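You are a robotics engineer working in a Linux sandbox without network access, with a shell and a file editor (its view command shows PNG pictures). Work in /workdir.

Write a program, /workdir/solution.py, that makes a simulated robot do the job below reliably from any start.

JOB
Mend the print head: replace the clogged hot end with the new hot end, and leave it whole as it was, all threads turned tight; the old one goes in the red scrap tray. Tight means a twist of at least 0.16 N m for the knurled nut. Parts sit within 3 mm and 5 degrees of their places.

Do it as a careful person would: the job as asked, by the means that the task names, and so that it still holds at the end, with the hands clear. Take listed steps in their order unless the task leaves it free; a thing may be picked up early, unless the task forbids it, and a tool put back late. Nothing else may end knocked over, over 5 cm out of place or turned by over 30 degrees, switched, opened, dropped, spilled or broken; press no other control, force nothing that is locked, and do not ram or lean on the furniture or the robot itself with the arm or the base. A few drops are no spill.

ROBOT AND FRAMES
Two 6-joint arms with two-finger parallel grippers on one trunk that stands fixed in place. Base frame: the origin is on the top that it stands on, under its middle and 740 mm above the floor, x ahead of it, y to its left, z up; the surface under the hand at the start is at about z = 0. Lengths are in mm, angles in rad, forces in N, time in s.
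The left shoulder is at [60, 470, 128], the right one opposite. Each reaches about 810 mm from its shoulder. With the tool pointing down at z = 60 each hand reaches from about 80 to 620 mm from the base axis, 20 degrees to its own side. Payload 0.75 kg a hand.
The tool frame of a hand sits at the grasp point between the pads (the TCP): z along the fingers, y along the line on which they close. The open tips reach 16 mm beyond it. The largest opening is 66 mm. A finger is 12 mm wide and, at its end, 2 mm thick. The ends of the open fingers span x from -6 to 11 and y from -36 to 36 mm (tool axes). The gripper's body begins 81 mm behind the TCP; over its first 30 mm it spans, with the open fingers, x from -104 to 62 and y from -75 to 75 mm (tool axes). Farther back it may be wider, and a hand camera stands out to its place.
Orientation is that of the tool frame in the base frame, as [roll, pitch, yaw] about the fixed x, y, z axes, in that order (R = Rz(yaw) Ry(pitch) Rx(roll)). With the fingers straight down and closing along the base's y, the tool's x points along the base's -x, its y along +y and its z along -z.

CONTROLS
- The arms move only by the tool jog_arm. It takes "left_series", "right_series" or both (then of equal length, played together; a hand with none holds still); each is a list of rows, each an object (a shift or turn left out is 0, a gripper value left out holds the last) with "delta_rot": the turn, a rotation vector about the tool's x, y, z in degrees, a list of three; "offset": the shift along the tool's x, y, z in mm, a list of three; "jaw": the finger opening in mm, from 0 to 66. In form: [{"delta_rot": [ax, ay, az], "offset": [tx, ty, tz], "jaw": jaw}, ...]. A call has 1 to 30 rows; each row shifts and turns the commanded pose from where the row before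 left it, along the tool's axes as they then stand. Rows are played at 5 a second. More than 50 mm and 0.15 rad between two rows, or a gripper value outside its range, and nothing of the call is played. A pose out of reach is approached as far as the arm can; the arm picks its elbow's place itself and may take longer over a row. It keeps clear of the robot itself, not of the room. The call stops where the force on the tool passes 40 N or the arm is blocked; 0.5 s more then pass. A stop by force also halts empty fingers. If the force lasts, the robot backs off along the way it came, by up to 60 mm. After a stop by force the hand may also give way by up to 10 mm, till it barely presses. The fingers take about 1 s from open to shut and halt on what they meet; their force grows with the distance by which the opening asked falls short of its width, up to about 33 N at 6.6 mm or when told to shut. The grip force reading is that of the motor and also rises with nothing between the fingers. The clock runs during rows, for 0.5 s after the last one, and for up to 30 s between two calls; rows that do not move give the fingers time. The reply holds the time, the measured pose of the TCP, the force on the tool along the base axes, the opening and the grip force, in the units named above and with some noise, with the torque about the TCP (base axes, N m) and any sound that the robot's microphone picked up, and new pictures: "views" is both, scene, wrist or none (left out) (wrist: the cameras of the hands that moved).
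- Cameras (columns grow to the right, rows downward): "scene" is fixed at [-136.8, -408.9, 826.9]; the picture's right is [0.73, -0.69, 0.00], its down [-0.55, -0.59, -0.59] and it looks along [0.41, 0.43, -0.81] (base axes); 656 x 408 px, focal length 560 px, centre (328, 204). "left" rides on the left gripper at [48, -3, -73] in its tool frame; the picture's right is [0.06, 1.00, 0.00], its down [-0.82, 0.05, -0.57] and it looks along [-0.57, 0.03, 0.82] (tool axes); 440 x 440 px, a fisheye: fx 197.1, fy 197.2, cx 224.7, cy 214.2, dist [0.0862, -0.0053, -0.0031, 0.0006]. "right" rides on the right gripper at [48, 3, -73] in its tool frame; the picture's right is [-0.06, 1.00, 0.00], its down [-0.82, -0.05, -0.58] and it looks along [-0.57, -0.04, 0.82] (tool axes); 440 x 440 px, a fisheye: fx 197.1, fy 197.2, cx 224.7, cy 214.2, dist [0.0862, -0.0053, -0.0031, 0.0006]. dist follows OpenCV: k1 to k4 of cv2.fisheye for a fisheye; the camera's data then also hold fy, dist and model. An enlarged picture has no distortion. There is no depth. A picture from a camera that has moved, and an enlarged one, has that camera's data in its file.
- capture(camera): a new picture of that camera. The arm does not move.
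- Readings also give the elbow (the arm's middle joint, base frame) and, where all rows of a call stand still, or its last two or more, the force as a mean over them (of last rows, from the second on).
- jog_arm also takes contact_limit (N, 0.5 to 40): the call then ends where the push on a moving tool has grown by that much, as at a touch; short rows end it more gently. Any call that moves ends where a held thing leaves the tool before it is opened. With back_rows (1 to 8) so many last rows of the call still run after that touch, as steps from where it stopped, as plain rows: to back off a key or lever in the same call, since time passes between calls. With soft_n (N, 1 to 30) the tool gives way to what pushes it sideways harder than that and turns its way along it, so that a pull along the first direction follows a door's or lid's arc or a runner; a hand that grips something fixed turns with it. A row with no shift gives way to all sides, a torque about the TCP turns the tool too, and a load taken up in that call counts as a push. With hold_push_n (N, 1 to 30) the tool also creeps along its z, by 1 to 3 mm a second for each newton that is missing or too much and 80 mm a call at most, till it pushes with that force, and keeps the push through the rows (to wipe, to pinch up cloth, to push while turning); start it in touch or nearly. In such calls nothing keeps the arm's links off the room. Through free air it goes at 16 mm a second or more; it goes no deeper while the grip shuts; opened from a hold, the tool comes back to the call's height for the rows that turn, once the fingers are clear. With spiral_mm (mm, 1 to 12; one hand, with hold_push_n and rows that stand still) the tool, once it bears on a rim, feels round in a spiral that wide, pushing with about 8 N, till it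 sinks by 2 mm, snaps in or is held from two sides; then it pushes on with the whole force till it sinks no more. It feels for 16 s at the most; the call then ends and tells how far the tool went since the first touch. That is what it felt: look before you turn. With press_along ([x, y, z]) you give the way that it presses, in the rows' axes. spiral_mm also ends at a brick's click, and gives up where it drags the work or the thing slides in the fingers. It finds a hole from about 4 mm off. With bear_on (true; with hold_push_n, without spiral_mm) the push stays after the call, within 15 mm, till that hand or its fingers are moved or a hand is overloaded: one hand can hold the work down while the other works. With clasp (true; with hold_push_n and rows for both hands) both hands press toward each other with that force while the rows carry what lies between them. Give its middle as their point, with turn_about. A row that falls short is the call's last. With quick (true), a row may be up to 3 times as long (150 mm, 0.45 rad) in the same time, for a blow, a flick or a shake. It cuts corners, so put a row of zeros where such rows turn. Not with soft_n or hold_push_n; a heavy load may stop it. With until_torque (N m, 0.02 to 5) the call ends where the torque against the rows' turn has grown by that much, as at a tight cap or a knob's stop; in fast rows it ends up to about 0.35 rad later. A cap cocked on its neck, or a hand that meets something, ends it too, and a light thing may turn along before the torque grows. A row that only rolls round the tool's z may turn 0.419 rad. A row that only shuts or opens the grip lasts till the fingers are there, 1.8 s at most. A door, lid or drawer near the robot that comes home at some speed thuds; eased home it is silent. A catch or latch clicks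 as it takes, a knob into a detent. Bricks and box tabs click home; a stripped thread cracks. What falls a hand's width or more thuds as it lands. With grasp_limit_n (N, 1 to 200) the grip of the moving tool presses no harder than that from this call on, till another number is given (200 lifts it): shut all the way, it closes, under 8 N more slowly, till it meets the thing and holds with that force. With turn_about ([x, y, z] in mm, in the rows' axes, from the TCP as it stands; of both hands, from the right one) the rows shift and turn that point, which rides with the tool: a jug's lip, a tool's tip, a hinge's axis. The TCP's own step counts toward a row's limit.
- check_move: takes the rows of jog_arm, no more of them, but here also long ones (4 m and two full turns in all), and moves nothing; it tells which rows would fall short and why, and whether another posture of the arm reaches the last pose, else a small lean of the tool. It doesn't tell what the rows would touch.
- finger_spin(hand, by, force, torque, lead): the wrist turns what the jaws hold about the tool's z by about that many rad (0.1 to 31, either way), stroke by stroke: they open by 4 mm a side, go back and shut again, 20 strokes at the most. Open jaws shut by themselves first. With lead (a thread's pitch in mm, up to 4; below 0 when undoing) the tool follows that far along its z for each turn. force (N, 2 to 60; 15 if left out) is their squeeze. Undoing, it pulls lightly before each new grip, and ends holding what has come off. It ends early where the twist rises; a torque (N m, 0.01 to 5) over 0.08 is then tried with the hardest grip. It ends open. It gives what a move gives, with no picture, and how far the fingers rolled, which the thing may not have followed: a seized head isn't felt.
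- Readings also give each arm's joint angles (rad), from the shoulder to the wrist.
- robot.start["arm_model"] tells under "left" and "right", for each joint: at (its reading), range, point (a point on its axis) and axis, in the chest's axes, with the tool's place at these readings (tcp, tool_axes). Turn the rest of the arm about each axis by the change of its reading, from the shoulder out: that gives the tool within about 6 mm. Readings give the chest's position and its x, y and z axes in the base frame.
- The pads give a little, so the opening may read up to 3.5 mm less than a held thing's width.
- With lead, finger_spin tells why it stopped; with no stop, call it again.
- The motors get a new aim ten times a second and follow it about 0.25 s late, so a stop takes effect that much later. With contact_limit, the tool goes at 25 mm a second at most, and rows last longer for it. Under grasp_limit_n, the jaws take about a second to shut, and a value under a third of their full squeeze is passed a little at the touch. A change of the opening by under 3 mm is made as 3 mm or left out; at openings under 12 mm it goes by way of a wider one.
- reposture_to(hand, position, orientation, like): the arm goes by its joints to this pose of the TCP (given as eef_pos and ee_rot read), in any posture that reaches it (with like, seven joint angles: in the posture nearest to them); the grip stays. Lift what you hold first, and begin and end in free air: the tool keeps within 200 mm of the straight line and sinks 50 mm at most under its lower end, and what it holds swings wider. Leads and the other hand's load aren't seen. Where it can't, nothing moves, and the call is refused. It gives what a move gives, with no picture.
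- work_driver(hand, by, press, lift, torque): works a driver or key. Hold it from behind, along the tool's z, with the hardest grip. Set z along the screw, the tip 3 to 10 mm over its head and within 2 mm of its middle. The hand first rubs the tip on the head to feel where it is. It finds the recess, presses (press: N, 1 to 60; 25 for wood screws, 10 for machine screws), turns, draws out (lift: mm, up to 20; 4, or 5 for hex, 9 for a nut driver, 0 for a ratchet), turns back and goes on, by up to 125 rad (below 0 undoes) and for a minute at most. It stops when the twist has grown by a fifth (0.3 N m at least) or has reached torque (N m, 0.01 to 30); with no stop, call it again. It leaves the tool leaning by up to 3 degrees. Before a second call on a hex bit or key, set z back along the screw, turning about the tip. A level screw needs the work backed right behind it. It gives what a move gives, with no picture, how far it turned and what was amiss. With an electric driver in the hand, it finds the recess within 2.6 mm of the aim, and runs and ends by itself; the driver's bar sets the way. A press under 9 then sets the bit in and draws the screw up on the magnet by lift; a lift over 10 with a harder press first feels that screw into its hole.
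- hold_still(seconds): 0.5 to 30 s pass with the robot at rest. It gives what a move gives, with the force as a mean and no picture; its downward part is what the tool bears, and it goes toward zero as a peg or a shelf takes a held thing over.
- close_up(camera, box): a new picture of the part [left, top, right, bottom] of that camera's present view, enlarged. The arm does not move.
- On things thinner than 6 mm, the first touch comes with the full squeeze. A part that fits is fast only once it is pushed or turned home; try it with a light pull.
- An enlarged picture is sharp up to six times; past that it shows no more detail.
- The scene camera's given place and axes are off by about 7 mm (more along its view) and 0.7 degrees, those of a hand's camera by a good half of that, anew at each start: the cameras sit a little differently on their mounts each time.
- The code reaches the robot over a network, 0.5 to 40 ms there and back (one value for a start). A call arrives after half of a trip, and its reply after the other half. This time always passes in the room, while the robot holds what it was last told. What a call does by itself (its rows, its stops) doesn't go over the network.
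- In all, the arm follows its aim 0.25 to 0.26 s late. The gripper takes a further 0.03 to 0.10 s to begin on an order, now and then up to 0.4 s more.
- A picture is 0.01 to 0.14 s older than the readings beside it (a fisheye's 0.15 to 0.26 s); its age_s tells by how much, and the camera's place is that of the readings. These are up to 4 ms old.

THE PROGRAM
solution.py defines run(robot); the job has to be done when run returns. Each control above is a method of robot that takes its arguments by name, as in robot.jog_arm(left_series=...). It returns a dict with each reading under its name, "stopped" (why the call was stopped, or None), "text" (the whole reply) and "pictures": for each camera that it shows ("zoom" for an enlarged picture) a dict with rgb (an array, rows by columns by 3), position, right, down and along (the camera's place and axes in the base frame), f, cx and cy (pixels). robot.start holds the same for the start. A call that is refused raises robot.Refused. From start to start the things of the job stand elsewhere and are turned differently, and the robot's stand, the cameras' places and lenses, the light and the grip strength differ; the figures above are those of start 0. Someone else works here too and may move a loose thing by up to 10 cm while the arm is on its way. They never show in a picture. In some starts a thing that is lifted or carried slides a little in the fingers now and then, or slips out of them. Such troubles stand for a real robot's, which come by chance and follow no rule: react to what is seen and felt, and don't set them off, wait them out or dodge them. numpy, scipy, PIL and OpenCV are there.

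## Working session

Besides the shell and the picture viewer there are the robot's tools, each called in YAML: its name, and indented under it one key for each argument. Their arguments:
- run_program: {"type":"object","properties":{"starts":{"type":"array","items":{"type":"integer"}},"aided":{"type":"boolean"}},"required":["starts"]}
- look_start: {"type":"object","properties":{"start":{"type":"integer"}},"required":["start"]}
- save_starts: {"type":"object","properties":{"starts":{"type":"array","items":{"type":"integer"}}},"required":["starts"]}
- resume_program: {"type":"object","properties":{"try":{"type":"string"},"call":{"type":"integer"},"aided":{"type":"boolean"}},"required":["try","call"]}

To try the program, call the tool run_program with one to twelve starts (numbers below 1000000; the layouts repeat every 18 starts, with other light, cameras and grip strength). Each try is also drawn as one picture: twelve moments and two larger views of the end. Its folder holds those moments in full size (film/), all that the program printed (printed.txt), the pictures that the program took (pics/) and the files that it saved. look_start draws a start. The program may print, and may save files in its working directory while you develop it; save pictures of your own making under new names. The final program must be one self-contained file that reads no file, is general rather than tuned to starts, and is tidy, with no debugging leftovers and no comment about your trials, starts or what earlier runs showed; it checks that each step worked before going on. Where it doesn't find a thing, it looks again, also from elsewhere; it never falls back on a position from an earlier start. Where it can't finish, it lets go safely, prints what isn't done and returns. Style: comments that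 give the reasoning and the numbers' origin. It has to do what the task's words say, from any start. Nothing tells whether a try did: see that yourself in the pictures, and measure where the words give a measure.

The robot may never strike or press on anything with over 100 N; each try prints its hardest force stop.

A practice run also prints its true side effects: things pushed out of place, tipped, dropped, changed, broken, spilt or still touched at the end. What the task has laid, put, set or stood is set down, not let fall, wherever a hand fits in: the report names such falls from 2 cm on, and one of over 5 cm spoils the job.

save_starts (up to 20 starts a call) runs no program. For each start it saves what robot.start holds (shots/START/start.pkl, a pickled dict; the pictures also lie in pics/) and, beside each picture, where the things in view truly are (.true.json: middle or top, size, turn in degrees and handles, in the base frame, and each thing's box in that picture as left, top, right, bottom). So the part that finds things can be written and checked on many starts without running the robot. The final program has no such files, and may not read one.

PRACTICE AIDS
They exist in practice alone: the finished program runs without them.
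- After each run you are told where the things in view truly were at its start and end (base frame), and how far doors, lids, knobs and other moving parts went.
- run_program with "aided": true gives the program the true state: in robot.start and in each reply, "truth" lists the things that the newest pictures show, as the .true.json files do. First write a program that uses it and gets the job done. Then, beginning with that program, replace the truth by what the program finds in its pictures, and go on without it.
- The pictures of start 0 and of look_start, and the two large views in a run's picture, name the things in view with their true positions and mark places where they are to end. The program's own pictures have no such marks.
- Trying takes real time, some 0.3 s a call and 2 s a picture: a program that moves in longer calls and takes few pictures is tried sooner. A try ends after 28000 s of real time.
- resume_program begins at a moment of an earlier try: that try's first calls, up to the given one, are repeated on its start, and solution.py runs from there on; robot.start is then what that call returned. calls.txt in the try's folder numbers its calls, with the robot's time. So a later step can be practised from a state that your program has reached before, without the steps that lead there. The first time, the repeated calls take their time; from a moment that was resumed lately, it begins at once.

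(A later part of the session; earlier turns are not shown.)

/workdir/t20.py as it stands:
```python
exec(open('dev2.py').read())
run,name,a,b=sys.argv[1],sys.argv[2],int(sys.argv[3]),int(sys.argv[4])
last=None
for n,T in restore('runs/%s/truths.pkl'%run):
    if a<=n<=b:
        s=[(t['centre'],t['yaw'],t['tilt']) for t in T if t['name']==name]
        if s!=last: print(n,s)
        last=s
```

```bash
cd /workdir && cat src/h_job.py; cat devlib.py; cat lg.sh mk.sh
```

```text
# ---------------------------------------------------------------------------
# The job, in the order of the leaflet.
# ---------------------------------------------------------------------------

# A nut is held on the roll axis, with the finger tips 1 mm over the lower edge of
# its knurl: they then pass over the tube coupler on the extruder.
NUT_GRASPS = [Grasp(shift(z=21.5) @ turn("z", way) @ DOWN, 24, 38) for way in range(0, 360, 30)]
# The extruder is too long for the jaws; across motor and wheel it is balanced.
EXTRUDER_GRASPS = [Grasp(shift(7, 0, 34) @ turn("z", way) @ DOWN @ shift(-3.5), 55.5, 66) for way in (90, -90)]


def neck_grasp(way, opening, cost=0.0):
    """From the side, 16 degrees toward the nozzle and with the camera on that
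    side: the hand is then nearly upright over a lying hot end, and its camera
    clears the table when the hot end stands in the carriage."""
    return Grasp(shift(z=12.3) @ turn("z", way) @ turn("y", 106) @ shift(*-PAD), 15.5, opening, cost)


NECK_GRASPS = [neck_grasp(way, opening, abs(way) / 10 + (34 - opening) / 4)
               for way in (0, 15, -15) for opening in (34, 25)]
# Round the middle of the fins, their lower end or the sock; tilted across and
# along the hot end as far as it takes to keep the hand off its neighbours.
FIN_GRASPS = [Grasp(shift(z=along) @ turn("z", way) @ turn("y", 90 + lean) @ turn("z", flip) @ shift(*-PAD) @ shift(z=-back),
                    width, width + play, cost + (abs(way) + abs(lean)) / 10 + (16 - play) / 4)
              for along, width, back, cost in ((-14, 21.5, 0, 0), (-23, 21.5, 0, 1), (-43, 14.5, 1.5, 4))
              for way in (0, 12, -12, 24, -24) for lean in (0, 8, -8, 16, -16, 24, -24, 32, -32)
              for flip in (0, 180) for play in (16, 9)]


def laid(spot, azimuth):
    """A hot end lying with its middle over a spot, on the rim of its flange."""
    return spot @ turn("z", azimuth) @ shift(21, 0, 13.9) @ turn("y", 84)


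class Job(Hands):
    # Strokes run between these angles of the last joint, whose range is 175.
    SWING = 150
    LEAD = PITCH * 2 * SWING / 360
    # Where to try a part that didn't go in: as measured anew, then to all sides.
    TRIES = [shift(x, y) for x, y in ((0, 0), (0, 0), (1.2, 0), (-1.2, 0), (0, 1.2), (0, -1.2))]
    TIGHT = 0.16

    def holder(self, thing):
        return next((arm for arm in self.arms.values() if arm.held is thing), None)

    def locate(self, thing):
        if thing.place is None and not self.holder(thing):
            self.find(thing)

    def inspect(self, thing):
        """Looks from above, up to three times, whether a part is right down in its seat."""
        bench, arm, seat = self.bench, self.right, self.bench.seat(thing)
        for way in (0, 40, -40):
            self.travel(arm, self.roll_pose(bench.head @ shift(z=190), way), jaw=66)
            if bench.sight_head(arm):
                found = bench.measure(arm, thing, seat, spread((0.5, 0.5, 4), 0.3))
                if found.share > 0.6 and np.linalg.norm(gap(seat, found.place)[:3]) < 2.5:
                    thing.place = thing.last_place = seat
                    return
        thing.place = None
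        raise Trouble("the %s doesn't sit in its place" % thing.name)

    # -- turning a nut

    def roll_pose(self, place, degrees):
        """The tool pointing down at a place, with its last joint at an angle."""
        return shift(*place[:3, 3]) @ turn("z", heading(place[:2, 3] - self.right.chain.shoulder[:2]) - degrees) @ DOWN

    def grip_nut(self, nut, degrees, ahead=0.5):
        """Lets go of a nut on its stud, rolls the hand to an angle and grips anew,
        with the nut some way ahead of the roll axis, toward the pads' middle."""
        arm = self.right
        grasp = Grasp(inv(nut.place) @ self.roll_pose(nut.place @ shift(z=22), degrees) @ shift(-ahead), 24, 36)
        if np.linalg.norm(gap(arm.tool, nut.place @ grasp.tool)[:3]) < 10:
            arm.jaws(grasp.opening)
            arm.roll(degrees)
            log('   drift', (arm.tool @ inv(grasp.tool))[:3, 3] - nut.place[:3, 3])
            arm.settle(nut.place @ grasp.tool, (0, 0, 10), 1.2, 1.5, tries=4)
        elif not self.approach(arm, nut, grasp):
            raise Trouble("the fingers don't get round a nut")
        arm.relax()
        if abs(arm.jaws(0) - grasp.width) > 2.5:
            nut.place, nut.last_place = None, nut.place
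            raise Trouble("a nut is not between the fingers")
        return grasp

    def stuck(self, arm, pull):
        """Whether what the fingers hold stays down while the aim rises by pull mm.
        Friction takes up some 5 mm of that, or 9 after a push; the rest pulls with
        under 10 N, half of what makes the fingers slip."""
        aim, height = arm.aim, arm.tool[2, 3]
        arm.play([shift(z=pull) @ aim], rest=3)
        log('   rise %.1f F %.1f' % (arm.tool[2, 3] - height, arm.force[2]))
        if arm.tool[2, 3] - height > 2.5:
            return False
        arm.play([aim])
        return True

    def twist_now(self):
        """The reading of the right hand's twist, in the sense of tightening."""
        return -self.right.torque @ self.right.tool[:3, 2]

    def unscrew(self, nut):
        """Strokes until the nut comes up; twice as many as its thread should take at most."""
        arm, top = self.right, self.bench.seat(nut)[2, 3] + THREAD
        for _ in range(16):
            grasp = self.grip_nut(nut, self.SWING)
            arm.roll(-self.SWING)
            if not self.stuck(arm, 10):
                nut.place = arm.tool @ inv(grasp.tool)
                self.take(arm, nut, grasp)
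                arm.go(shift(z=15) @ arm.tool, speed=40)
                return
            nut.place = shift(z=min(self.LEAD, top - nut.place[2, 3])) @ nut.place
        raise Trouble("a nut doesn't come off")

    def start_nut(self, nut):
        """Presses a nut on its stud, gives it a stroke and tries it with a pull.
        The stud's cone draws in a nut that is up to 2 mm off; one that is farther
        off would roll down beside it."""
        arm = self.holder(nut) or self.pick(nut, NUT_GRASPS, [self.right])
        stud = self.bench.seat(nut)

        def on_stud(seat):
            log('   off stud', (inv(seat) @ arm.tool @ nut.grip)[:3, 3])
            return np.hypot(*(inv(seat) @ arm.tool @ nut.grip)[:2, 3]) < 2

        for miss in self.TRIES:
            way = heading((self.roll_pose(stud, -self.SWING) @ nut.grip)[:3, 0])
            seat = shift(*(stud @ miss)[:3, 3]) @ turn("z", way)
            self.line_up(arm, seat, 24, THREAD + 4, (0, 0, 0))
            arm.press(self.hold_over(arm, seat, THREAD - 3.5))
            if not on_stud(seat):
                continue
            cocked = arm.roll(self.SWING, until_torque=0.12)
            if cocked:
                arm.roll(-self.SWING - 15)
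            elif on_stud(seat) and self.stuck(arm, 15):
                nut.place, arm.held = stud @ shift(z=THREAD - self.LEAD), None
                return
        raise Trouble("a nut doesn't take its thread")

    def run_down(self, nut):
        """Strokes until the nut bears: near the end of its thread, or twice in a row."""
        arm, bottom, bore = self.right, self.bench.seat(nut)[2, 3], False
        for _ in range(16):
            self.grip_nut(nut, -self.SWING)
            arm.roll(-self.SWING + 2, rest=0)
            bears = arm.roll(self.SWING, until_torque=0.12)
            done = (np.degrees(arm.q[5]) + self.SWING) / 360 * PITCH
            nut.place = shift(z=-min(done, nut.place[2, 3] - bottom)) @ nut.place
            log('   stroke', bears, 'left %.2f twist %.3f' % (nut.place[2, 3] - bottom, self.twist_now()))
            if bears and (bore or nut.place[2, 3] < bottom + 1.5):
                return
            bore = bears
        raise Trouble("a nut doesn't come down on the extruder")

    def tighten(self, nut):
        """Pulls of 30 degrees with the hardest grip. The fingers slip at about
        0.25 N m, like a clutch, and a longer slip would walk them off the nut.
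        The twist is what the wrist reads beyond its own friction."""
        arm, twists = self.right, []

        def pull():
            readings = []
            for angle in range(-10, 16, 5):
                arm.roll(angle, rest=2)
                readings.append(self.twist_now())
            log('   pull', np.array(readings), arm.opening)
            return np.array(readings)

        arm.jaws(35)
        arm.roll(-15)
        friction = np.median(pull())
        for _ in range(5):
            self.grip_nut(nut, -15, ahead=2)
            twists.append(np.median(pull()[-3:]) - friction)
            if len(twists) > 1 and min(twists[-2:]) > 1.2 * self.TIGHT:
                break
        arm.jaws(35)
        arm.go(shift(z=30) @ arm.tool)
        if max(twists) < self.TIGHT:
            raise Trouble("a nut took only %.2f N m" % max(twists))
        print("nut tightened to %.2f N m" % max(twists))

    # -- putting a part into its seat

    def hold_over(self, arm, place, height):
        """The tool pose that holds the part at a height over a place."""
        return place @ shift(z=height) @ inv(arm.held.grip)

    def line_up(self, arm, seat, high, low, point):
        """Measures head and grip with the part well over its seat, then brings
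        it down and sets the point of it that enters first over its hole."""
        self.travel(arm, self.hold_over(arm, seat, high), speed=120)
        if not (self.bench.sight_head(arm) and self.check_grip(arm)):
            raise Trouble("the %s is not to be made out over its seat" % arm.held.name)
        point = apply(arm.held.grip, point)
        arm.settle(self.hold_over(arm, seat, high), point, 1.2, 2.5, tries=3)
        arm.go(self.hold_over(arm, seat, low + 1), rest=3, contact_limit=18)
        self.bench.sight_head(arm)
        arm.settle(self.hold_over(arm, seat, low), point)

    def sink(self, arm, seat, low):
        """Lets the part down in five stages and returns the height that it has got
        to. One that stays behind is moved round in a circle under the arm's push."""
        def height():
            return (arm.tool @ arm.held.grip)[2, 3] - seat[2, 3]

        for stage in np.linspace(low, -3, 6)[1:]:
            arm.press(self.hold_over(arm, seat, stage))
            log('   sink %.1f: %.1f' % (stage, height()), arm.force)
            if height() > stage + 4.5:
                circle = [shift(3 * np.cos(a), 3 * np.sin(a)) @ arm.aim for a in np.linspace(0, 2 * np.pi, 13)]
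                arm.play(circle + [arm.aim], rest=3)
                if height() > stage + 4.5:
                    break
        return height()

    def insert(self, arm, seat, high, low, point):
        """A part that is held 5 degrees askew binds part way in, and would bind
        worse if pulled; from 15 mm down it is let go, and its guide sets it straight."""
        thing = arm.held
        for miss in self.TRIES:
            self.line_up(arm, seat @ miss, high, low, point)
            height = self.sink(arm, seat @ miss, low)
            if height < 15:
                if height > 1.5:
                    arm.press(self.hold_over(arm, seat @ miss, height))
                self.release(arm, self.HOVER)
                thing.place = self.bench.seat(thing)
                return
        raise Trouble("the %s doesn't go into its seat" % thing.name)

    # -- the steps; each can be taken up again from wherever it broke off

    def parking(self, thing, now):
        """Free places for a part that is now at some pose, turned as little as may be."""
        ways = sorted(range(-150, 181, 30), key=abs)
        if isinstance(thing, HotEnd):
            return (laid(spot, heading(now[:3, 2]) + way) for spot in self.bench.free_spots(30) for way in ways)
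        radius = np.abs(thing.points[:, :2]).max()
        return (spot @ turn("z", heading(now[:3, 0]) + way) for spot in self.bench.free_spots(radius) for way in ways)

    def park(self, arm):
        thing = arm.held
        self.lay(arm, lambda: self.parking(thing, arm.tool @ thing.grip))

    def take_off_nut(self, nut):
        bench, extruder, grasp = self.bench, self.bench.extruder, EXTRUDER_GRASPS[0]
        self.locate(nut)
        if bench.seated(nut):
            self.unscrew(nut)
        if self.holder(nut):
            # The best place for the extruder, which needs far more room, is kept free.
            extruder.width, bench.kept = grasp.width, []
            places = (p for p in self.parking(extruder, bench.head) if self.fits(self.right, extruder, inv(grasp.tool), p))
            bench.kept = [([rod("grey", 56, (0, 40))], place) for place in itertools.islice(places, 1)]
            self.park(self.right)
        bench.kept = []

    def take_off_extruder(self):
        extruder = self.bench.extruder
        self.locate(extruder)
        if self.bench.seated(extruder):
            self.pick(extruder, EXTRUDER_GRASPS, [self.right], lift=STUD_TOP - DECK + 12)
        if self.holder(extruder):
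            self.park(self.right)

    def in_tray(self):
        bench = self.bench
        if bench.old.place is None:
            return False
        inside = apply(inv(bench.tray.place) @ bench.old.place, bench.old.points)
        return bool(np.all(np.abs(inside[:, :2]) < (66, 51)) and inside[:, 2].min() < 12)

    def scrap_old(self):
        bench, old = self.bench, self.bench.old
        self.locate(bench.tray)
        self.locate(old)
        if bench.seated(old):
            self.pick(old, [neck_grasp(90, 30)], [self.right], lift=70)
            old.grip = old.grip @ turn("z", 90)
        elif not self.holder(old) and not self.in_tray():
            self.pick(old, FIN_GRASPS, self.arms.values())
        if self.holder(old):
            self.lay(self.holder(old), lambda: (laid(bench.tray.place @ shift(z=4), way) for way in (0, 180, 30, -30, 150, -150)))
        if not self.in_tray():
            raise Trouble("the clogged hot end is not in the tray")

    def handy_places(self, arm, grip, now):
        """Where an arm could lay the new hot end so that a hand gets at its neck."""
        new = self.bench.new
        return (place for place in itertools.islice(self.parking(new, now), 0, None, 5)
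                if self.fits(arm, new, grip, place) and self.choose(new, place, NECK_GRASPS[:1], self.arms.values(), 7))

    def fetch(self):
        """Takes the new hot end by its fins, which needs less room, and lays it
        down again where a hand gets at its neck."""
        new = self.bench.new

        def has_place(arm):
            choice = self.choose(new, new.place, FIN_GRASPS, [arm])
            if choice:
                new.width = choice[1].width
                return next(self.handy_places(arm, inv(choice[1].tool), new.place), None) is not None

        arm = self.holder(new) or self.pick(new, FIN_GRASPS, list(filter(has_place, self.arms.values())) or self.arms.values())
        self.lay(arm, lambda: self.handy_places(arm, new.grip, arm.tool @ new.grip))

    def fit_hot_end(self):
        bench, new = self.bench, self.bench.new
        self.locate(new)
        if not bench.seated(new):
            if self.holder(new) or not self.choose(new, new.place, NECK_GRASPS, self.arms.values()):
                self.fetch()
            arm = self.pick(new, NECK_GRASPS, self.arms.values())
            new.grip = new.grip @ turn("z", heading(inv(new.grip)[:3, 2]))
            self.check_grip(arm)
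            # The hand comes from its own side, with that stud between its fingers.
            seat = bench.seat(new) @ turn("z", 90 if arm is self.right else -90)
            self.travel(arm, self.hold_over(arm, seat @ shift(-80), 42), speed=120)
            bench.sight_head(arm)
            self.check_grip(arm)
            # The nozzle meets the deck at a height of 59, the fins at 30.
            self.insert(arm, seat, 75, 33, (0, 0, -30))
        self.inspect(new)

    def fit_extruder(self):
        extruder = self.bench.extruder
        self.locate(extruder)
        if not self.bench.seated(extruder):
            arm = self.holder(extruder) or self.pick(extruder, EXTRUDER_GRASPS, [self.right])
            # It meets the studs at a height of 40, the hot end's neck at 17.
            self.insert(arm, self.bench.seat(extruder), 56, 43, (0, 0, 0))
        self.inspect(extruder)

    def fit_nut(self, nut):
        self.locate(nut)
        if not self.bench.seated(nut):
            self.start_nut(nut)
        self.run_down(nut)
        self.tighten(nut)

    def check_all(self):
        bench = self.bench
        for thing in [bench.extruder] + bench.nuts:
            self.inspect(thing)

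    def steps(self):
        first, second = self.bench.nuts
        return [("find the parts", self.survey),
                ("take off the first nut", lambda: self.take_off_nut(first)),
                ("take off the second nut", lambda: self.take_off_nut(second)),
                ("take off the extruder", self.take_off_extruder),
                ("put the clogged hot end in the tray", self.scrap_old),
                ("fit the new hot end", self.fit_hot_end),
                ("put the extruder back", self.fit_extruder),
                ("screw on the first nut", lambda: self.fit_nut(first)),
                ("screw on the second nut", lambda: self.fit_nut(second)),
                ("check the print head", self.check_all)]

    def back_off(self):
        """Frees the working hand after trouble: a load is lifted, empty fingers
        open and draw back the way they came."""
        arm = self.working
        if arm is None or self.bench.room(apply(arm.tool, self.outline(arm))) > 15:
            return
        try:
            if arm.held:
                arm.go(shift(z=25) @ arm.tool, speed=40, contact_limit=18)
            else:
                arm.jaws(min(arm.opening + 12, 66))
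                arm.go(arm.tool @ shift(z=-40), contact_limit=18)
        except Trouble as trouble:
            print("while backing off:", trouble)

    def attempt(self, step):
        for _ in range(4):
            try:
                step()
                return True
            except Trouble as trouble:
                print("trying again:", trouble)
                self.back_off()
        return False

    def leave(self):
        """Sets down what a hand still holds and takes both off the work."""
        for arm in self.arms.values():
            self.attempt(lambda: arm.held and self.park(arm))
        self.attempt(lambda: self.working and self.rest(self.working))

    def work(self, first=0):
        steps = self.steps()
        for number, (_, step) in list(enumerate(steps))[first:]:
            if not self.attempt(step):
                print("not done: " + "; ".join(name for name, _ in steps[number:]))
                break
            checkpoint(self, 's%d' % (number + 1))
        else:
            print("the print head is mended")
        self.leave()

import pickle,io,time
np.set_printoptions(precision=2,suppress=True,linewidth=200)
def log(*a):
    with open('log.txt','a') as f: print(*a,file=f)
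def deg6(v): return np.r_[v[:3],np.degrees(v[3:])]
def extra(r): return [l[:300] for l in r['text'].split('\n') if not l.startswith(('left','right','chest','time'))]
TRUTHS=[]
class Spy:
    def __init__(s,r): s.r=r; s.n=0; s.start=r.start; s.Refused=r.Refused; s.truth={}; s.t=0; s.eat(r.start)
    def eat(s,x):
        s.t=x.get('time',s.t)
        if x.get('truth'): s.last=x['truth']
        for t in x.get('truth') or []:
            o=s.truth.get(t['name']); s.truth[t['name']]=t
            if o and t['name'] in ('new hot end','red scrap tray','print head leaflet') and o['centre'][2]<20+200*('leaf' in t['name']) and t['centre'][2]<20+200*('leaf' in t['name']) and np.abs(np.subtract(o['centre'],t['centre'])).max()>3: log('   MOVED',s.n,t['name'],o['centre'],o['yaw'],t['centre'],t['yaw'])
        if x.get('truth'): TRUTHS.append((s.n,x['truth']))
    def __getattr__(s,k):
        def f(**a):
            x=getattr(s.r,k)(**a); s.n+=1; s.eat(x)
            if x.get('stopped'): log('   STOP',s.n,x['stopped'][:300],x.get('right_force'),x.get('right_wrist_torque'))
            e=[l for l in extra(x) if l.startswith(('sound','heard','microphone'))]
            if e: log('   SOUND',s.n,e)
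            return x
        return f
_print=print
def print(*a,**k):
    if 'file' in k: return _print(*a,**k)
    _print(*a); log('PRINT',SPY[0].n,*a)
SPY=[None]; VERB=[0]
class _P(pickle.Pickler):
    def persistent_id(s,o):
        if isinstance(o,Spy): return 'robot'
        if isinstance(o,type) and globals().get(o.__name__) is o and o.__module__==Arm.__module__: return o.__name__
class _U(pickle.Unpickler):
    def persistent_load(s,n): return SPY[0] if n=='robot' else globals()[n]
def save(o,name):
    with open(name,'wb') as f: _P(f).dump(o)
def restore(path): return _U(open(path,'rb')).load()
def checkpoint(job,name):
    save((job,SPY[0].n),'ck_%s.pkl'%name); log('== %s call %d t %.0f'%(name,SPY[0].n,SPY[0].t))
FITS=[]
_fit=fit
def fit(view,solids,guess,doubt,others=(),search=0,reaches=(12,8,5,3,3)):
    f=_fit(view,solids,guess,doubt,others,search,reaches)
    FITS.append((SPY[0].n if SPY[0] else 0,view,solids,guess,doubt,others,search,f.place.copy(),f.share,f.count)); return f
def dump():
    V={}
    for e in FITS: V.setdefault(id(e[1]),{k:v for k,v in e[1].__dict__.items() if k not in ('smooth','tones')})
    save(TRUTHS,'truths.pkl'); save([(e[0],V[id(e[1])])+e[2:] for e in FITS],'fits.pkl')
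def trace(cls,name,fn):
    o=getattr(cls,name)
    def f(s,*a,**k):
        pre=fn(s,a,k,None,True); r=o(s,*a,**k); m=fn(s,a,k,(pre,r),False)
        if m: log('  %d'%SPY[0].n,m)
        return r
    setattr(cls,name,f)
def _sight(s,a,k,x,pre):
    if pre: return a[0].tool
    return 'sight %s %.2f n%d %s'%(x[1],FITS[-1][-2],FITS[-1][-1],deg6(gap(x[0],a[0].tool)).round(1))
trace(Bench,'sight_head',_sight)
def _meas(s,a,k,x,pre):
    if not pre: return 'measure %s %.2f n%d %s'%(a[1].name,x[1].share,x[1].count,deg6(gap(a[2],x[1].place)).round(1))
trace(Bench,'measure',_meas)
def _grip(s,a,k,x,pre):
    if pre: return a[0].held.grip
    return 'grip %s n%d %s'%(' '.join('%.2f'%f[-2] for f in FITS[-5:]),FITS[-1][-1],deg6(gap(x[0],a[0].held.grip)).round(1))
trace(Hands,'check_grip',_grip)
def _go(s,a,k,x,pre):
    if not pre and np.linalg.norm(gap(a[0],s.tool)[:3])>7 and k.get('speed')!=25: return 'BIG miss %s F %s q %s way %s sag %s %s'%(deg6(gap(a[0],s.tool)).round(1),s.force,s.q,s.way,(s.sag*1e3).round(),extra(s.reply))
    if not pre and ('contact_limit' in k or VERB[0]): return 'touch-go %s miss %s F %s'%(x[1],deg6(gap(a[0],s.tool)).round(1),s.force)
trace(Arm,'go',_go)
def _settle(s,a,k,x,pre):
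    if pre: return SPY[0].n
    if not x[1] or VERB[0]: return 'settle %s %d %s'%(x[1],SPY[0].n-x[0],(apply(s.tool,a[1])-apply(a[0],a[1])).round(1))
trace(Arm,'settle',_settle)
def _take(s,a,k,x,pre):
    if not pre: return 'take %s %s w%.1f cost %.1f at %s'%(a[0].side,a[1].name,a[0].opening,a[2].cost,a[1].last_place[:3,3].round())
trace(Hands,'take',_take)
def _rel(s,a,k,x,pre):
    if pre: return a[0].held
    return 'release %s at %s'%(x[0].name,x[0].place[:3,3].round(1))
trace(Hands,'release',_rel)
JOB=[None]
def begin(path=None):
    if path is None: JOB[0]=Job(SPY[0])
    else: JOB[0],SPY[0].n=restore('/workdir/runs/'+path+'.pkl')
    return JOB[0]
def run(robot):
    SPY[0]=robot=Spy(robot)
    try: run2(robot)
    except Exception as e:
        import traceback; log(traceback.format_exc()[-900:]); print('CRASH',repr(e)); checkpoint(JOB[0],'crash')
    finally: dump()
#!/bin/bash
# short log: leaves out routine lines.  lg.sh 031_start0 [from-regex]
cat /workdir/runs/$1/log.txt | sed -n "/${2:-.}/,\$p" | grep -v "touch-go True\|stroke False\|sight True 0.[89]\|sight True 1\|^   pull\|rise [01]\.\|rise -0\|torque grew\|drift" | cut -c1-${3:-150}
#!/bin/bash
cd /workdir; cat src/[a-z]_*.py devlib.py "$@" > solution.py; python3 -m py_compile solution.py; date
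```

```bash
cd /workdir; ./lg.sh 036_start5 | tail -60
```

```text
  6 measure scrap tray 1.00 n143 [-0.4  1.   0.9 -0.  -0.1  0.1]
  12 measure new hot end 0.82 n127 [ 1.3  2.4 -2.4 -0.4  0.1 -3.7]
== s1 call 12 t 11
  81 settle False 4 [-1.1 -0.9 -0.8]
   rise 4.9 F -5.4
  85 take right knurled nut w23.8 cost 0.0 at [ 190. -116.  119.]
  89 grip 0.98 0.98 0.98 0.96 0.95 n109 [ 0.   0.4  0.  -0.   0.   0. ]
  94 release knurled nut at [  91.4 -117.    -0.4]
== s2 call 94 t 142
   rise 5.2 F -4.6
  161 take right knurled nut w23.8 cost 0.0 at [194. -59. 119.]
  165 grip 0.97 0.96 0.97 0.97 0.97 n110 [ 0.2  0.4  0.1 -0.1  0.   0. ]
  170 release knurled nut at [  89.9 -179.     0.1]
== s3 call 170 t 271
  177 take right extruder w55.4 cost 0.0 at [192. -86.  76.]
  181 grip 1.00 1.00 1.00 1.00 1.00 n197 [ 0.1  0.3  0.  -0.2 -0.1  0. ]
  187 release extruder at [103.3  99.2   3.8]
== s4 call 187 t 298
  198 take right clogged hot end w14.4 cost 0.0 at [192. -86.  76.]
  203 measure scrap tray 1.00 n189 [-0.5  0.8  1.3  0.6  0.6  0.2]
  204 grip 0.55 0.62 0.63 0.63 0.61 n118 [-0.5  0.1  1.1 -0.1 -0.   0. ]
  212 release clogged hot end at [ 201.3 -283.1   15.3]
== s5 call 212 t 340
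  216 measure new hot end 0.87 n152 [ 6.1  2.7  1.5 -0.1 -1.3 -0.2]
  218 measure new hot end 0.84 n157 [-0.6  1.  -0.6 -0.  -0.3  0.1]
  223 take left new hot end w14.4 cost 0.0 at [296.  91.  13.]
  225 grip 0.78 0.79 0.75 0.45 0.67 n119 [ 0.8  0.2 -0.1 -0.1  0.1  0.2]
  228 grip 0.72 0.72 0.72 0.72 0.73 n131 [-0.7 -0.5  0.   0.1 -0.2 -0.3]
  231 grip 0.69 0.70 0.70 0.70 0.54 n91 [ 0.   0.1 -0.   0.   0.   0. ]
   sink 25.8: 26.9 [ 2.3 -3.6  3.7]
   sink 18.6: 20.9 [ 1.4 -3.1  3.6]
   sink 11.4: 13.9 [ 0.3 -3.3  3.8]
   sink 4.2: 7.0 [ 0.6 -3.   3.8]
   sink -3.0: 2.0 [ 0.  -0.2  4.9]
  245 release new hot end at [192.2 -86.6  76.7]
  250 measure new hot end 0.96 n105 [-0.1  0.9 -1.2 -0.1  0.1  0. ]
== s6 call 250 t 409
  252 measure extruder 0.00 n0 [ 0.  0. -0. -0.  0. -0.]
  256 measure extruder 0.78 n143 [ 0.3 -0.   0.6  0.  -0.3 -0.1]
PRINT 256 trying again: there is no room to grip the extruder
  259 measure extruder 0.94 n171 [-0.1 -0.1  0.9  0.2 -0.1  0. ]
PRINT 259 trying again: there is no room to grip the extruder
  262 measure extruder 0.94 n171 [ 0.1  0.2  0.5  0.3 -0.1  0. ]
PRINT 262 trying again: there is no room to grip the extruder
  265 measure extruder 0.94 n173 [ 0.1  0.2  0.6  0.3 -0.1  0.1]
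PRINT 265 trying again: there is no room to grip the extruder
PRINT 265 not done: put the extruder back; screw on the first nut; screw on the second nut; check the print head
```

```bash
cd /workdir && ./lg.sh 036_start12 "== s5"; cat dev2.py; cat dry.py | head -150; cat dry2.py
```

```text
== s5 call 203 t 336
  207 measure new hot end 0.52 n91 [ 14.    6.   -8.8  -6.7 -10.    2.6]
  212 measure new hot end 0.89 n156 [ 2.5  2.2 -2.2 -1.  -0.8 -3.3]
  216 measure new hot end 0.55 n99 [ 14.    6.3  -7.8  -7.8 -11.5   3.3]
PRINT 216 trying again: there is no room to grip the new hot end
  221 measure new hot end 0.54 n96 [ 2.5  2.  -3.4 -1.  -1.  -2.7]
  222 measure new hot end 0.36 n64 [-0.3 -1.7 -2.3  0.4 -0.2  3.6]
  225 measure new hot end 0.62 n69 [-1.4  1.8  0.6 -1.6 -2.4 -1.8]
  229 measure new hot end 0.10 n17 [ 9.7 -2.2 -0.5  2.2  3.5  0.6]
  234 measure new hot end 0.90 n157 [ 2.5  2.5 -1.8 -1.  -0.8 -3.5]
  238 measure new hot end 0.47 n82 [14.1  5.6 -9.2 -5.9 -8.7  2.3]
  243 measure new hot end 0.56 n100 [ 5.2  3.  -6.9 -2.1 -2.3 -4.7]
  244 measure new hot end 0.37 n65 [-0.6 -1.9 -2.6 -0.7 -1.5  3.9]
  247 measure new hot end 0.88 n97 [ 3.   4.1 -0.6 -0.3  0.3 -4.4]
  251 measure new hot end 0.62 n109 [ 15.2   5.4  -9.8  -8.3 -12.1   2.8]
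PRINT 251 trying again: there is no room to grip the new hot end
  256 measure new hot end 0.89 n157 [ 2.3  2.1 -1.9 -1.  -0.8 -3.4]
  260 measure new hot end 0.71 n128 [14.8  7.6 -1.4 -4.  -5.9  1.8]
  262 measure new hot end 0.69 n112 [ 2.1  0.3 -2.6 -0.  -0.1 -1.6]
PRINT 262 trying again: there is no room to grip the new hot end
  267 measure new hot end 0.87 n154 [ 2.7  3.6 -1.8 -1.3 -0.9 -5.4]
  271 measure new hot end 0.60 n106 [ 14.6   6.   -7.9  -8.2 -12.    2.9]
PRINT 271 trying again: there is no room to grip the new hot end
PRINT 271 not done: fit the new hot end; put the extruder back; screw on the first nut; screw on the second nut; check the print head
exec(open('/workdir/dev.py').read())
class _U(pickle.Unpickler):
    def persistent_load(s,n): return None if n=='robot' else globals()[n]
def restore(path): return _U(open(path,'rb')).load()
def mkview(d):
    v=View.__new__(View); v.__dict__.update(d); v.smooth=cv2.GaussianBlur(v.rgb.astype(np.float32),(0,0),0.8); v.tones=tone(v.smooth); return v
def fits(run): return [(e[0],mkview(e[1]))+tuple(e[2:]) for e in restore('/workdir/runs/%s/fits.pkl'%run)]
def mapimg(b,sc=3):
    im=np.array([[128]*3,[255]*3,[0,0,255]],np.uint8)[b.map][::-1,::-1].copy()
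    im=cv2.resize(im,None,fx=sc,fy=sc,interpolation=cv2.INTER_NEAREST)
    for s,p in b.bodies():
        for so in s:
            c=apply(p,so.corners)[:,:2]; ij=(c-b.CORNER)/b.CELL
            px=np.c_[(b.map.shape[1]-0.5-ij[:,1])*sc,(b.map.shape[0]-.5-ij[:,0])*sc]
            cv2.polylines(im,[cv2.convexHull(px.astype(np.int32))],True,(255,0,0),1)
    return im
# offline dry run: perfect arm, perfect vision; tests the planning and checks every row for collisions with the true world
exec(open('/workdir/dev2.py').read())
import copy,traceback,builtins
LOG=[]
def log(*a): pass
def checkpoint(*a): pass
def print(*a): LOG.append(' '.join(map(str,a)))
Arm.FRICTION=np.zeros(6); Arm.SAG=np.zeros(6)
class Fake:
    class Refused(Exception): pass
    def __init__(s,job): s.job=job; s.rows=0; s.calls=0; s.want=0; s.worst={}; s.step=''; s.quiet=False
    def jog_arm(s,**k):
        side='left' if 'left_series' in k else 'right'; arm=s.job.arms[side]; P=arm.reading; q=arm.q; o=arm.opening; b=s.job.bench
        for r in k[side+'_series']:
            assert np.linalg.norm(r['offset'])<=50 and (np.linalg.norm(r['delta_rot'])<=8.59 or (np.abs(r['delta_rot'][:2]).max()<1e-3 and abs(r['delta_rot'][2])<24)),r
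            P=P@twist(np.r_[r['offset'],np.radians(r['delta_rot'])]); q2=arm.chain.nearest(P,q); assert q2 is not None,'out of reach'
            assert np.abs(q2-q).max()<.6,('jump',q,q2)
            same=np.abs(q2-q).max()<1e-4; q=q2
            if 'jaw' in r: o=r['jaw'] if r['jaw']>0 else s.want
            s.rows+=1
            if same or s.quiet: continue
            T=arm.true_at(q); pts=apply(T,hand_points(round(o)))
            bodies=[('trunk',TRUNK,np.eye(4)),('head',FRAME,b.head),('stand',STAND,b.head),('leaf',*s.leaf)]+[(t.name,t.solids,s.job.true[t]) for t in b.things if t is not arm.held and t is not s.target and s.job.true.get(t) is not None and not (t is b.tray and s.target is b.old)]
            F=arm.chain.frames(q); links=np.vstack([np.linspace(F[1][:3,3],F[2][:3,3],8),np.linspace(F[2][:3,3],F[4][:3,3],12)])
            for n,so,p in bodies:
                d=b.distance(pts,[(so,p)]).min()
                if n in('leaf','trunk'): d=min(d,b.distance(links,[(so,p)]).min()-35)
                if d<s.worst.get((s.step,n),2): s.worst[(s.step,n)]=round(d,1)
        s.calls+=1
        return {'stopped':None,side+'_ee_rot':Rotation.from_matrix(P[:3,:3]).as_euler('xyz'),side+'_eef_pos':P[:3,3],side+'_joint angles':np.insert(q*arm.chain.sign,2,0),side+'_gripper_width':o,side+'_force':[0,0,0],side+'_wrist_torque':[0,0,0]}
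Arm.picture=lambda s:None
Arm.calibrate=lambda s:setattr(s,'calibrated',True)
Bench.sight_head=lambda *a,**k:True
Bench.chart=lambda *a:None
def _measure(s,arm,thing,place,doubt):
    p=J.true[thing]; near=np.linalg.norm(p[:3,3]-place[:3,3])<15
    return Fit(p,1.0*near,100,1)
Bench.measure=_measure
def _spot(s,arm,view,thing): s.put(thing,J.true[thing]); return True
Bench.spot=_spot
Hands.check_grip=lambda s,a:True
def wrapm(cls,name,pre=None,post=None):
    o=getattr(cls,name)
    def f(s,*a,**k):
        x=pre(s,*a,**k) if pre else None; r=o(s,*a,**k)
        if post: post(s,x,r)
        return r
    setattr(cls,name,f)
def _pre(s,arm,thing,grasp): R.want=grasp.width; R.target=thing; 
wrapm(Hands,'approach',_pre)
def _take(s,arm,thing,grasp):
    if isinstance(thing,HotEnd) and thing is s.bench.new: LOG.append('%s:%s%.0f'%(arm.side[0],'neck' if grasp in NECK_GRASPS else 'fin',grasp.cost))
wrapm(Hands,'take',_take)
def _rel(s,arm,*a):
    t=arm.held; p=arm.tool@t.grip
    up=(s.bench.seat(t)[2,3]-p[2,3]) if p[2,3]>60 else 4*(t is s.bench.old)-apply(p,t.points)[:,2].min()+5*isinstance(t,Nut)
    R.quiet=True; arm.go(shift(z=up)@arm.tool); s.true[t]=arm.tool@t.grip; R.target=t; R.quiet=False
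wrapm(Hands,'release',_rel)
_tr=Hands.travel
def _travel(s,arm,target,*a,**k):
    try: return _tr(s,arm,target,*a,**k)
    except Unreachable:
        if VERB: builtins.print('   travel fails',arm.side,'q',arm.q,'here',arm.tool[:3,3],'to',target[:3,3],s.posture(arm,target),'held',arm.held and arm.held.name)
        global BAD
        BAD=copy.deepcopy((s.bench,{k:v for k,v in arm.__dict__.items() if k!='robot'},target)) if BAD is None else BAD
        raise
Hands.travel=_travel; VERB=os.environ.get('V'); BAD=None
def _stuck(s,arm): 
    if arm.held: s.true[arm.held]=s.bench.seat(arm.held)
    return arm.held is not None
Job.stuck=_stuck
def _rd(s,nut): s.grip_nut(nut,-s.SWING); s.right.roll(s.SWING); nut.place=s.bench.seat(nut)
Job.run_down=_rd
def _ti(s,nut): s.right.jaws(35); s.right.go(shift(z=30)@s.right.tool)
Job.tighten=_ti
def dry(d,change=None,last=99):
    global J,R
    J,n=restore(d+'/ck_s1.pkl'); T=restore(d+'/truth.pkl'); b=J.bench; b.kept=[]; b.find_leaflet(); b.put(b.new,b.new.place); R=Fake(J); R.target=None; LOG.clear()
    C=b.head@inv(shift(*(np.array(T['extruder']['centre'][:2])-[7,0]))); L=T.get('print head leaflet')
    R.leaf=b.leaflet[0] if not L else ([Solid("label",*[[(x,y,z) for x,z in LEAFLET] for y in (-210,210)])],C@shift(*L['centre'][:2])@turn('z',L['yaw']+90)@shift(-96.5))
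    for a in J.arms.values(): a.robot=R; a.sag=np.zeros(6); a.aim=a.reading
    J.true={t:t.place for t in b.things}
    p=b.new.place; tilt=angle_between(p[:3,2],Z)
    if tilt>78: b.new.place=J.true[b.new]=laid(shift(*apply(p,(0,0,-21))[:2]),heading(p[:3,2]))
    else: b.new.place=J.true[b.new]=C@shift(*T['new hot end']['centre'])@turn('z',T['new hot end']['yaw']-90)@turn('y',68)@shift(z=21)
    if change: change(J)
    ok=True
    try:
        for k,(name,step) in list(enumerate(J.steps()))[1:last]:
            R.step=k
            if not J.attempt(step): LOG.append('FAILED '+name); ok=False; break
        J.leave()
    except Exception: LOG.append(traceback.format_exc()[-700:]); ok=False
    return ok
RUNS=sorted([d for r in ('028','029','030') for d in glob.glob('runs/%s_*'%r)],key=lambda d:int(d.split('start')[1]))
def report(tag,ok,t):
    L=[l for i,l in enumerate(LOG) if l not in LOG[:i] or ':' in l[:2]]
    builtins.print(tag,'OK' if ok else 'FAIL','%.0fs'%(time.time()-t),'rows',R.rows,L,{k:float(v) for k,v in R.worst.items()},flush=True)
if __name__=='__main__':
    for st in map(int,sys.argv[1:]):
        t=time.time(); report(st,dry(RUNS[st]),t)
# random moves of hot end / tray by up to 10 cm
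src=open('dry.py').read().replace("__name__=='__main__'","False"); exec(src)
def mover(seed):
    def change(J):
        r=np.random.default_rng(seed); b=J.bench
        for t in ([b.new,b.tray] if seed%3==0 else [b.new]):
            for _ in range(200):
                a=r.uniform(0,6.28); d=r.uniform(30,100); c=apply(t.place,t.points.mean(0))
                p=shift(c[0]+d*np.cos(a),c[1]+d*np.sin(a))
                p=laid(p,heading(t.place[:3,2])+r.uniform(-40,40)) if t is b.new else p@turn('z',heading(t.place[:3,0])+r.uniform(-20,20))
                P=apply(p,t.points)
                if b.room(P,[t])>8 and P[:,0].min()>0 and np.hypot(*(P[:,:2]-(60,-470)).T).min()>130:
                    b.map[b.distance(b.cells+10*Z,[(t.solids,t.place)])<20]=b.FREE
                    t.place=J.true[t]=p; LOG.append('%s->%s'%(t.name[:5],p[:2,3].round())); break
    return change
for seed in range(int(sys.argv[1]),int(sys.argv[2])):
    t=time.time(); ok=dry(RUNS[seed%18],mover(seed)); R.worst.pop((5,'head'),0); report(seed,ok,t)
    if not ok: cv2.imwrite('v/f%d.png'%seed,mapimg(J.bench,3)[60:,40:-40])
```

```bash
cd /workdir && cat t14.py dev.py; python3 t14.py 036_start12 207 212 216 221 222 225; python3 t20.py 036_start12 "new hot end" 0 400 | tail -3
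```

```text
# t14.py run:call ... -> overlays of the last fit at those calls
exec(open('dev2.py').read())
ims=[];C={}
for a in sys.argv[1:]:
    if '_' in a: run=a; F=fits(run); continue
    e=[e for e in F if e[0]==int(a)]; e=max(e,key=lambda e:e[-2])
    n,v,s,g,d,o,se,p,sh,c=e
    im=overlay(v,[(s,p)],o); k=440/max(im.shape); im=cv2.resize(im,None,fx=k,fy=k,interpolation=cv2.INTER_AREA); cv2.putText(im,'%s %d %.2f'%(run[4:],n,sh),(5,20),0,0.6,(0,255,255),2); ims.append(im)
tile(ims,4)
import pickle,glob,sys,time,json
exec(open('/workdir/src/a_geom.py').read())
import os
if os.path.exists('/workdir/src/b_models.py'): exec(open('/workdir/src/b_models.py').read())
exec(open('/workdir/src/c_vision.py').read())
for _f in sorted(glob.glob('/workdir/src/[d-z]_*.py')): exec(open(_f).read())
np.set_printoptions(precision=2,suppress=True,linewidth=200)
def deg6(v): return np.r_[v[:3],np.degrees(v[3:])]
def overlay(view,bodies,others=(),sc=1,reach=3):
    im=cv2.resize(view.rgb,None,fx=sc,fy=sc,interpolation=cv2.INTER_CUBIC)[...,::-1].copy()
    for k,(s,p) in enumerate(bodies):
        o=Outline(view,s,p,list(others)+[b for j,b in enumerate(bodies) if j!=k])
        if len(o.points)==0: continue
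        t,l=o.match(view,p,reach); px=view.pixels(apply(p,o.points))
        e=np.abs(np.sum((px-t)*o.normals,1))
        for u,ll,ee in zip(px,l,e):
            cv2.circle(im,tuple(np.round(((u+.5)*sc-.5)*16).astype(int)),12,(0,255,0) if ll>.25 and ee<1.5 else (255,0,255),-1,cv2.LINE_AA,4)
    return im
def tile(ims,nc,out='/workdir/v/a.png'):
    H=max(i.shape[0] for i in ims);W=max(i.shape[1] for i in ims)
    ims=[cv2.copyMakeBorder(i,0,H-i.shape[0],0,W-i.shape[1],0) for i in ims]
    while len(ims)%nc: ims.append(np.zeros_like(ims[0]))
    cv2.imwrite(out,np.vstack([np.hstack(ims[i:i+nc]) for i in range(0,len(ims),nc)]))
def readpose(r,side): return pose(Rotation.from_euler('xyz',r[side+'_ee_rot']).as_matrix(),r[side+'_eef_pos'])
def loadpic(p):
    p=p.replace('.png',''); j=json.load(open(p+'.json')); j['rgb']=cv2.imread(p+'.png')[...,::-1]; return View(j)
0 [([377.0, -56.0, 12.0], -122.0, 84)]
```

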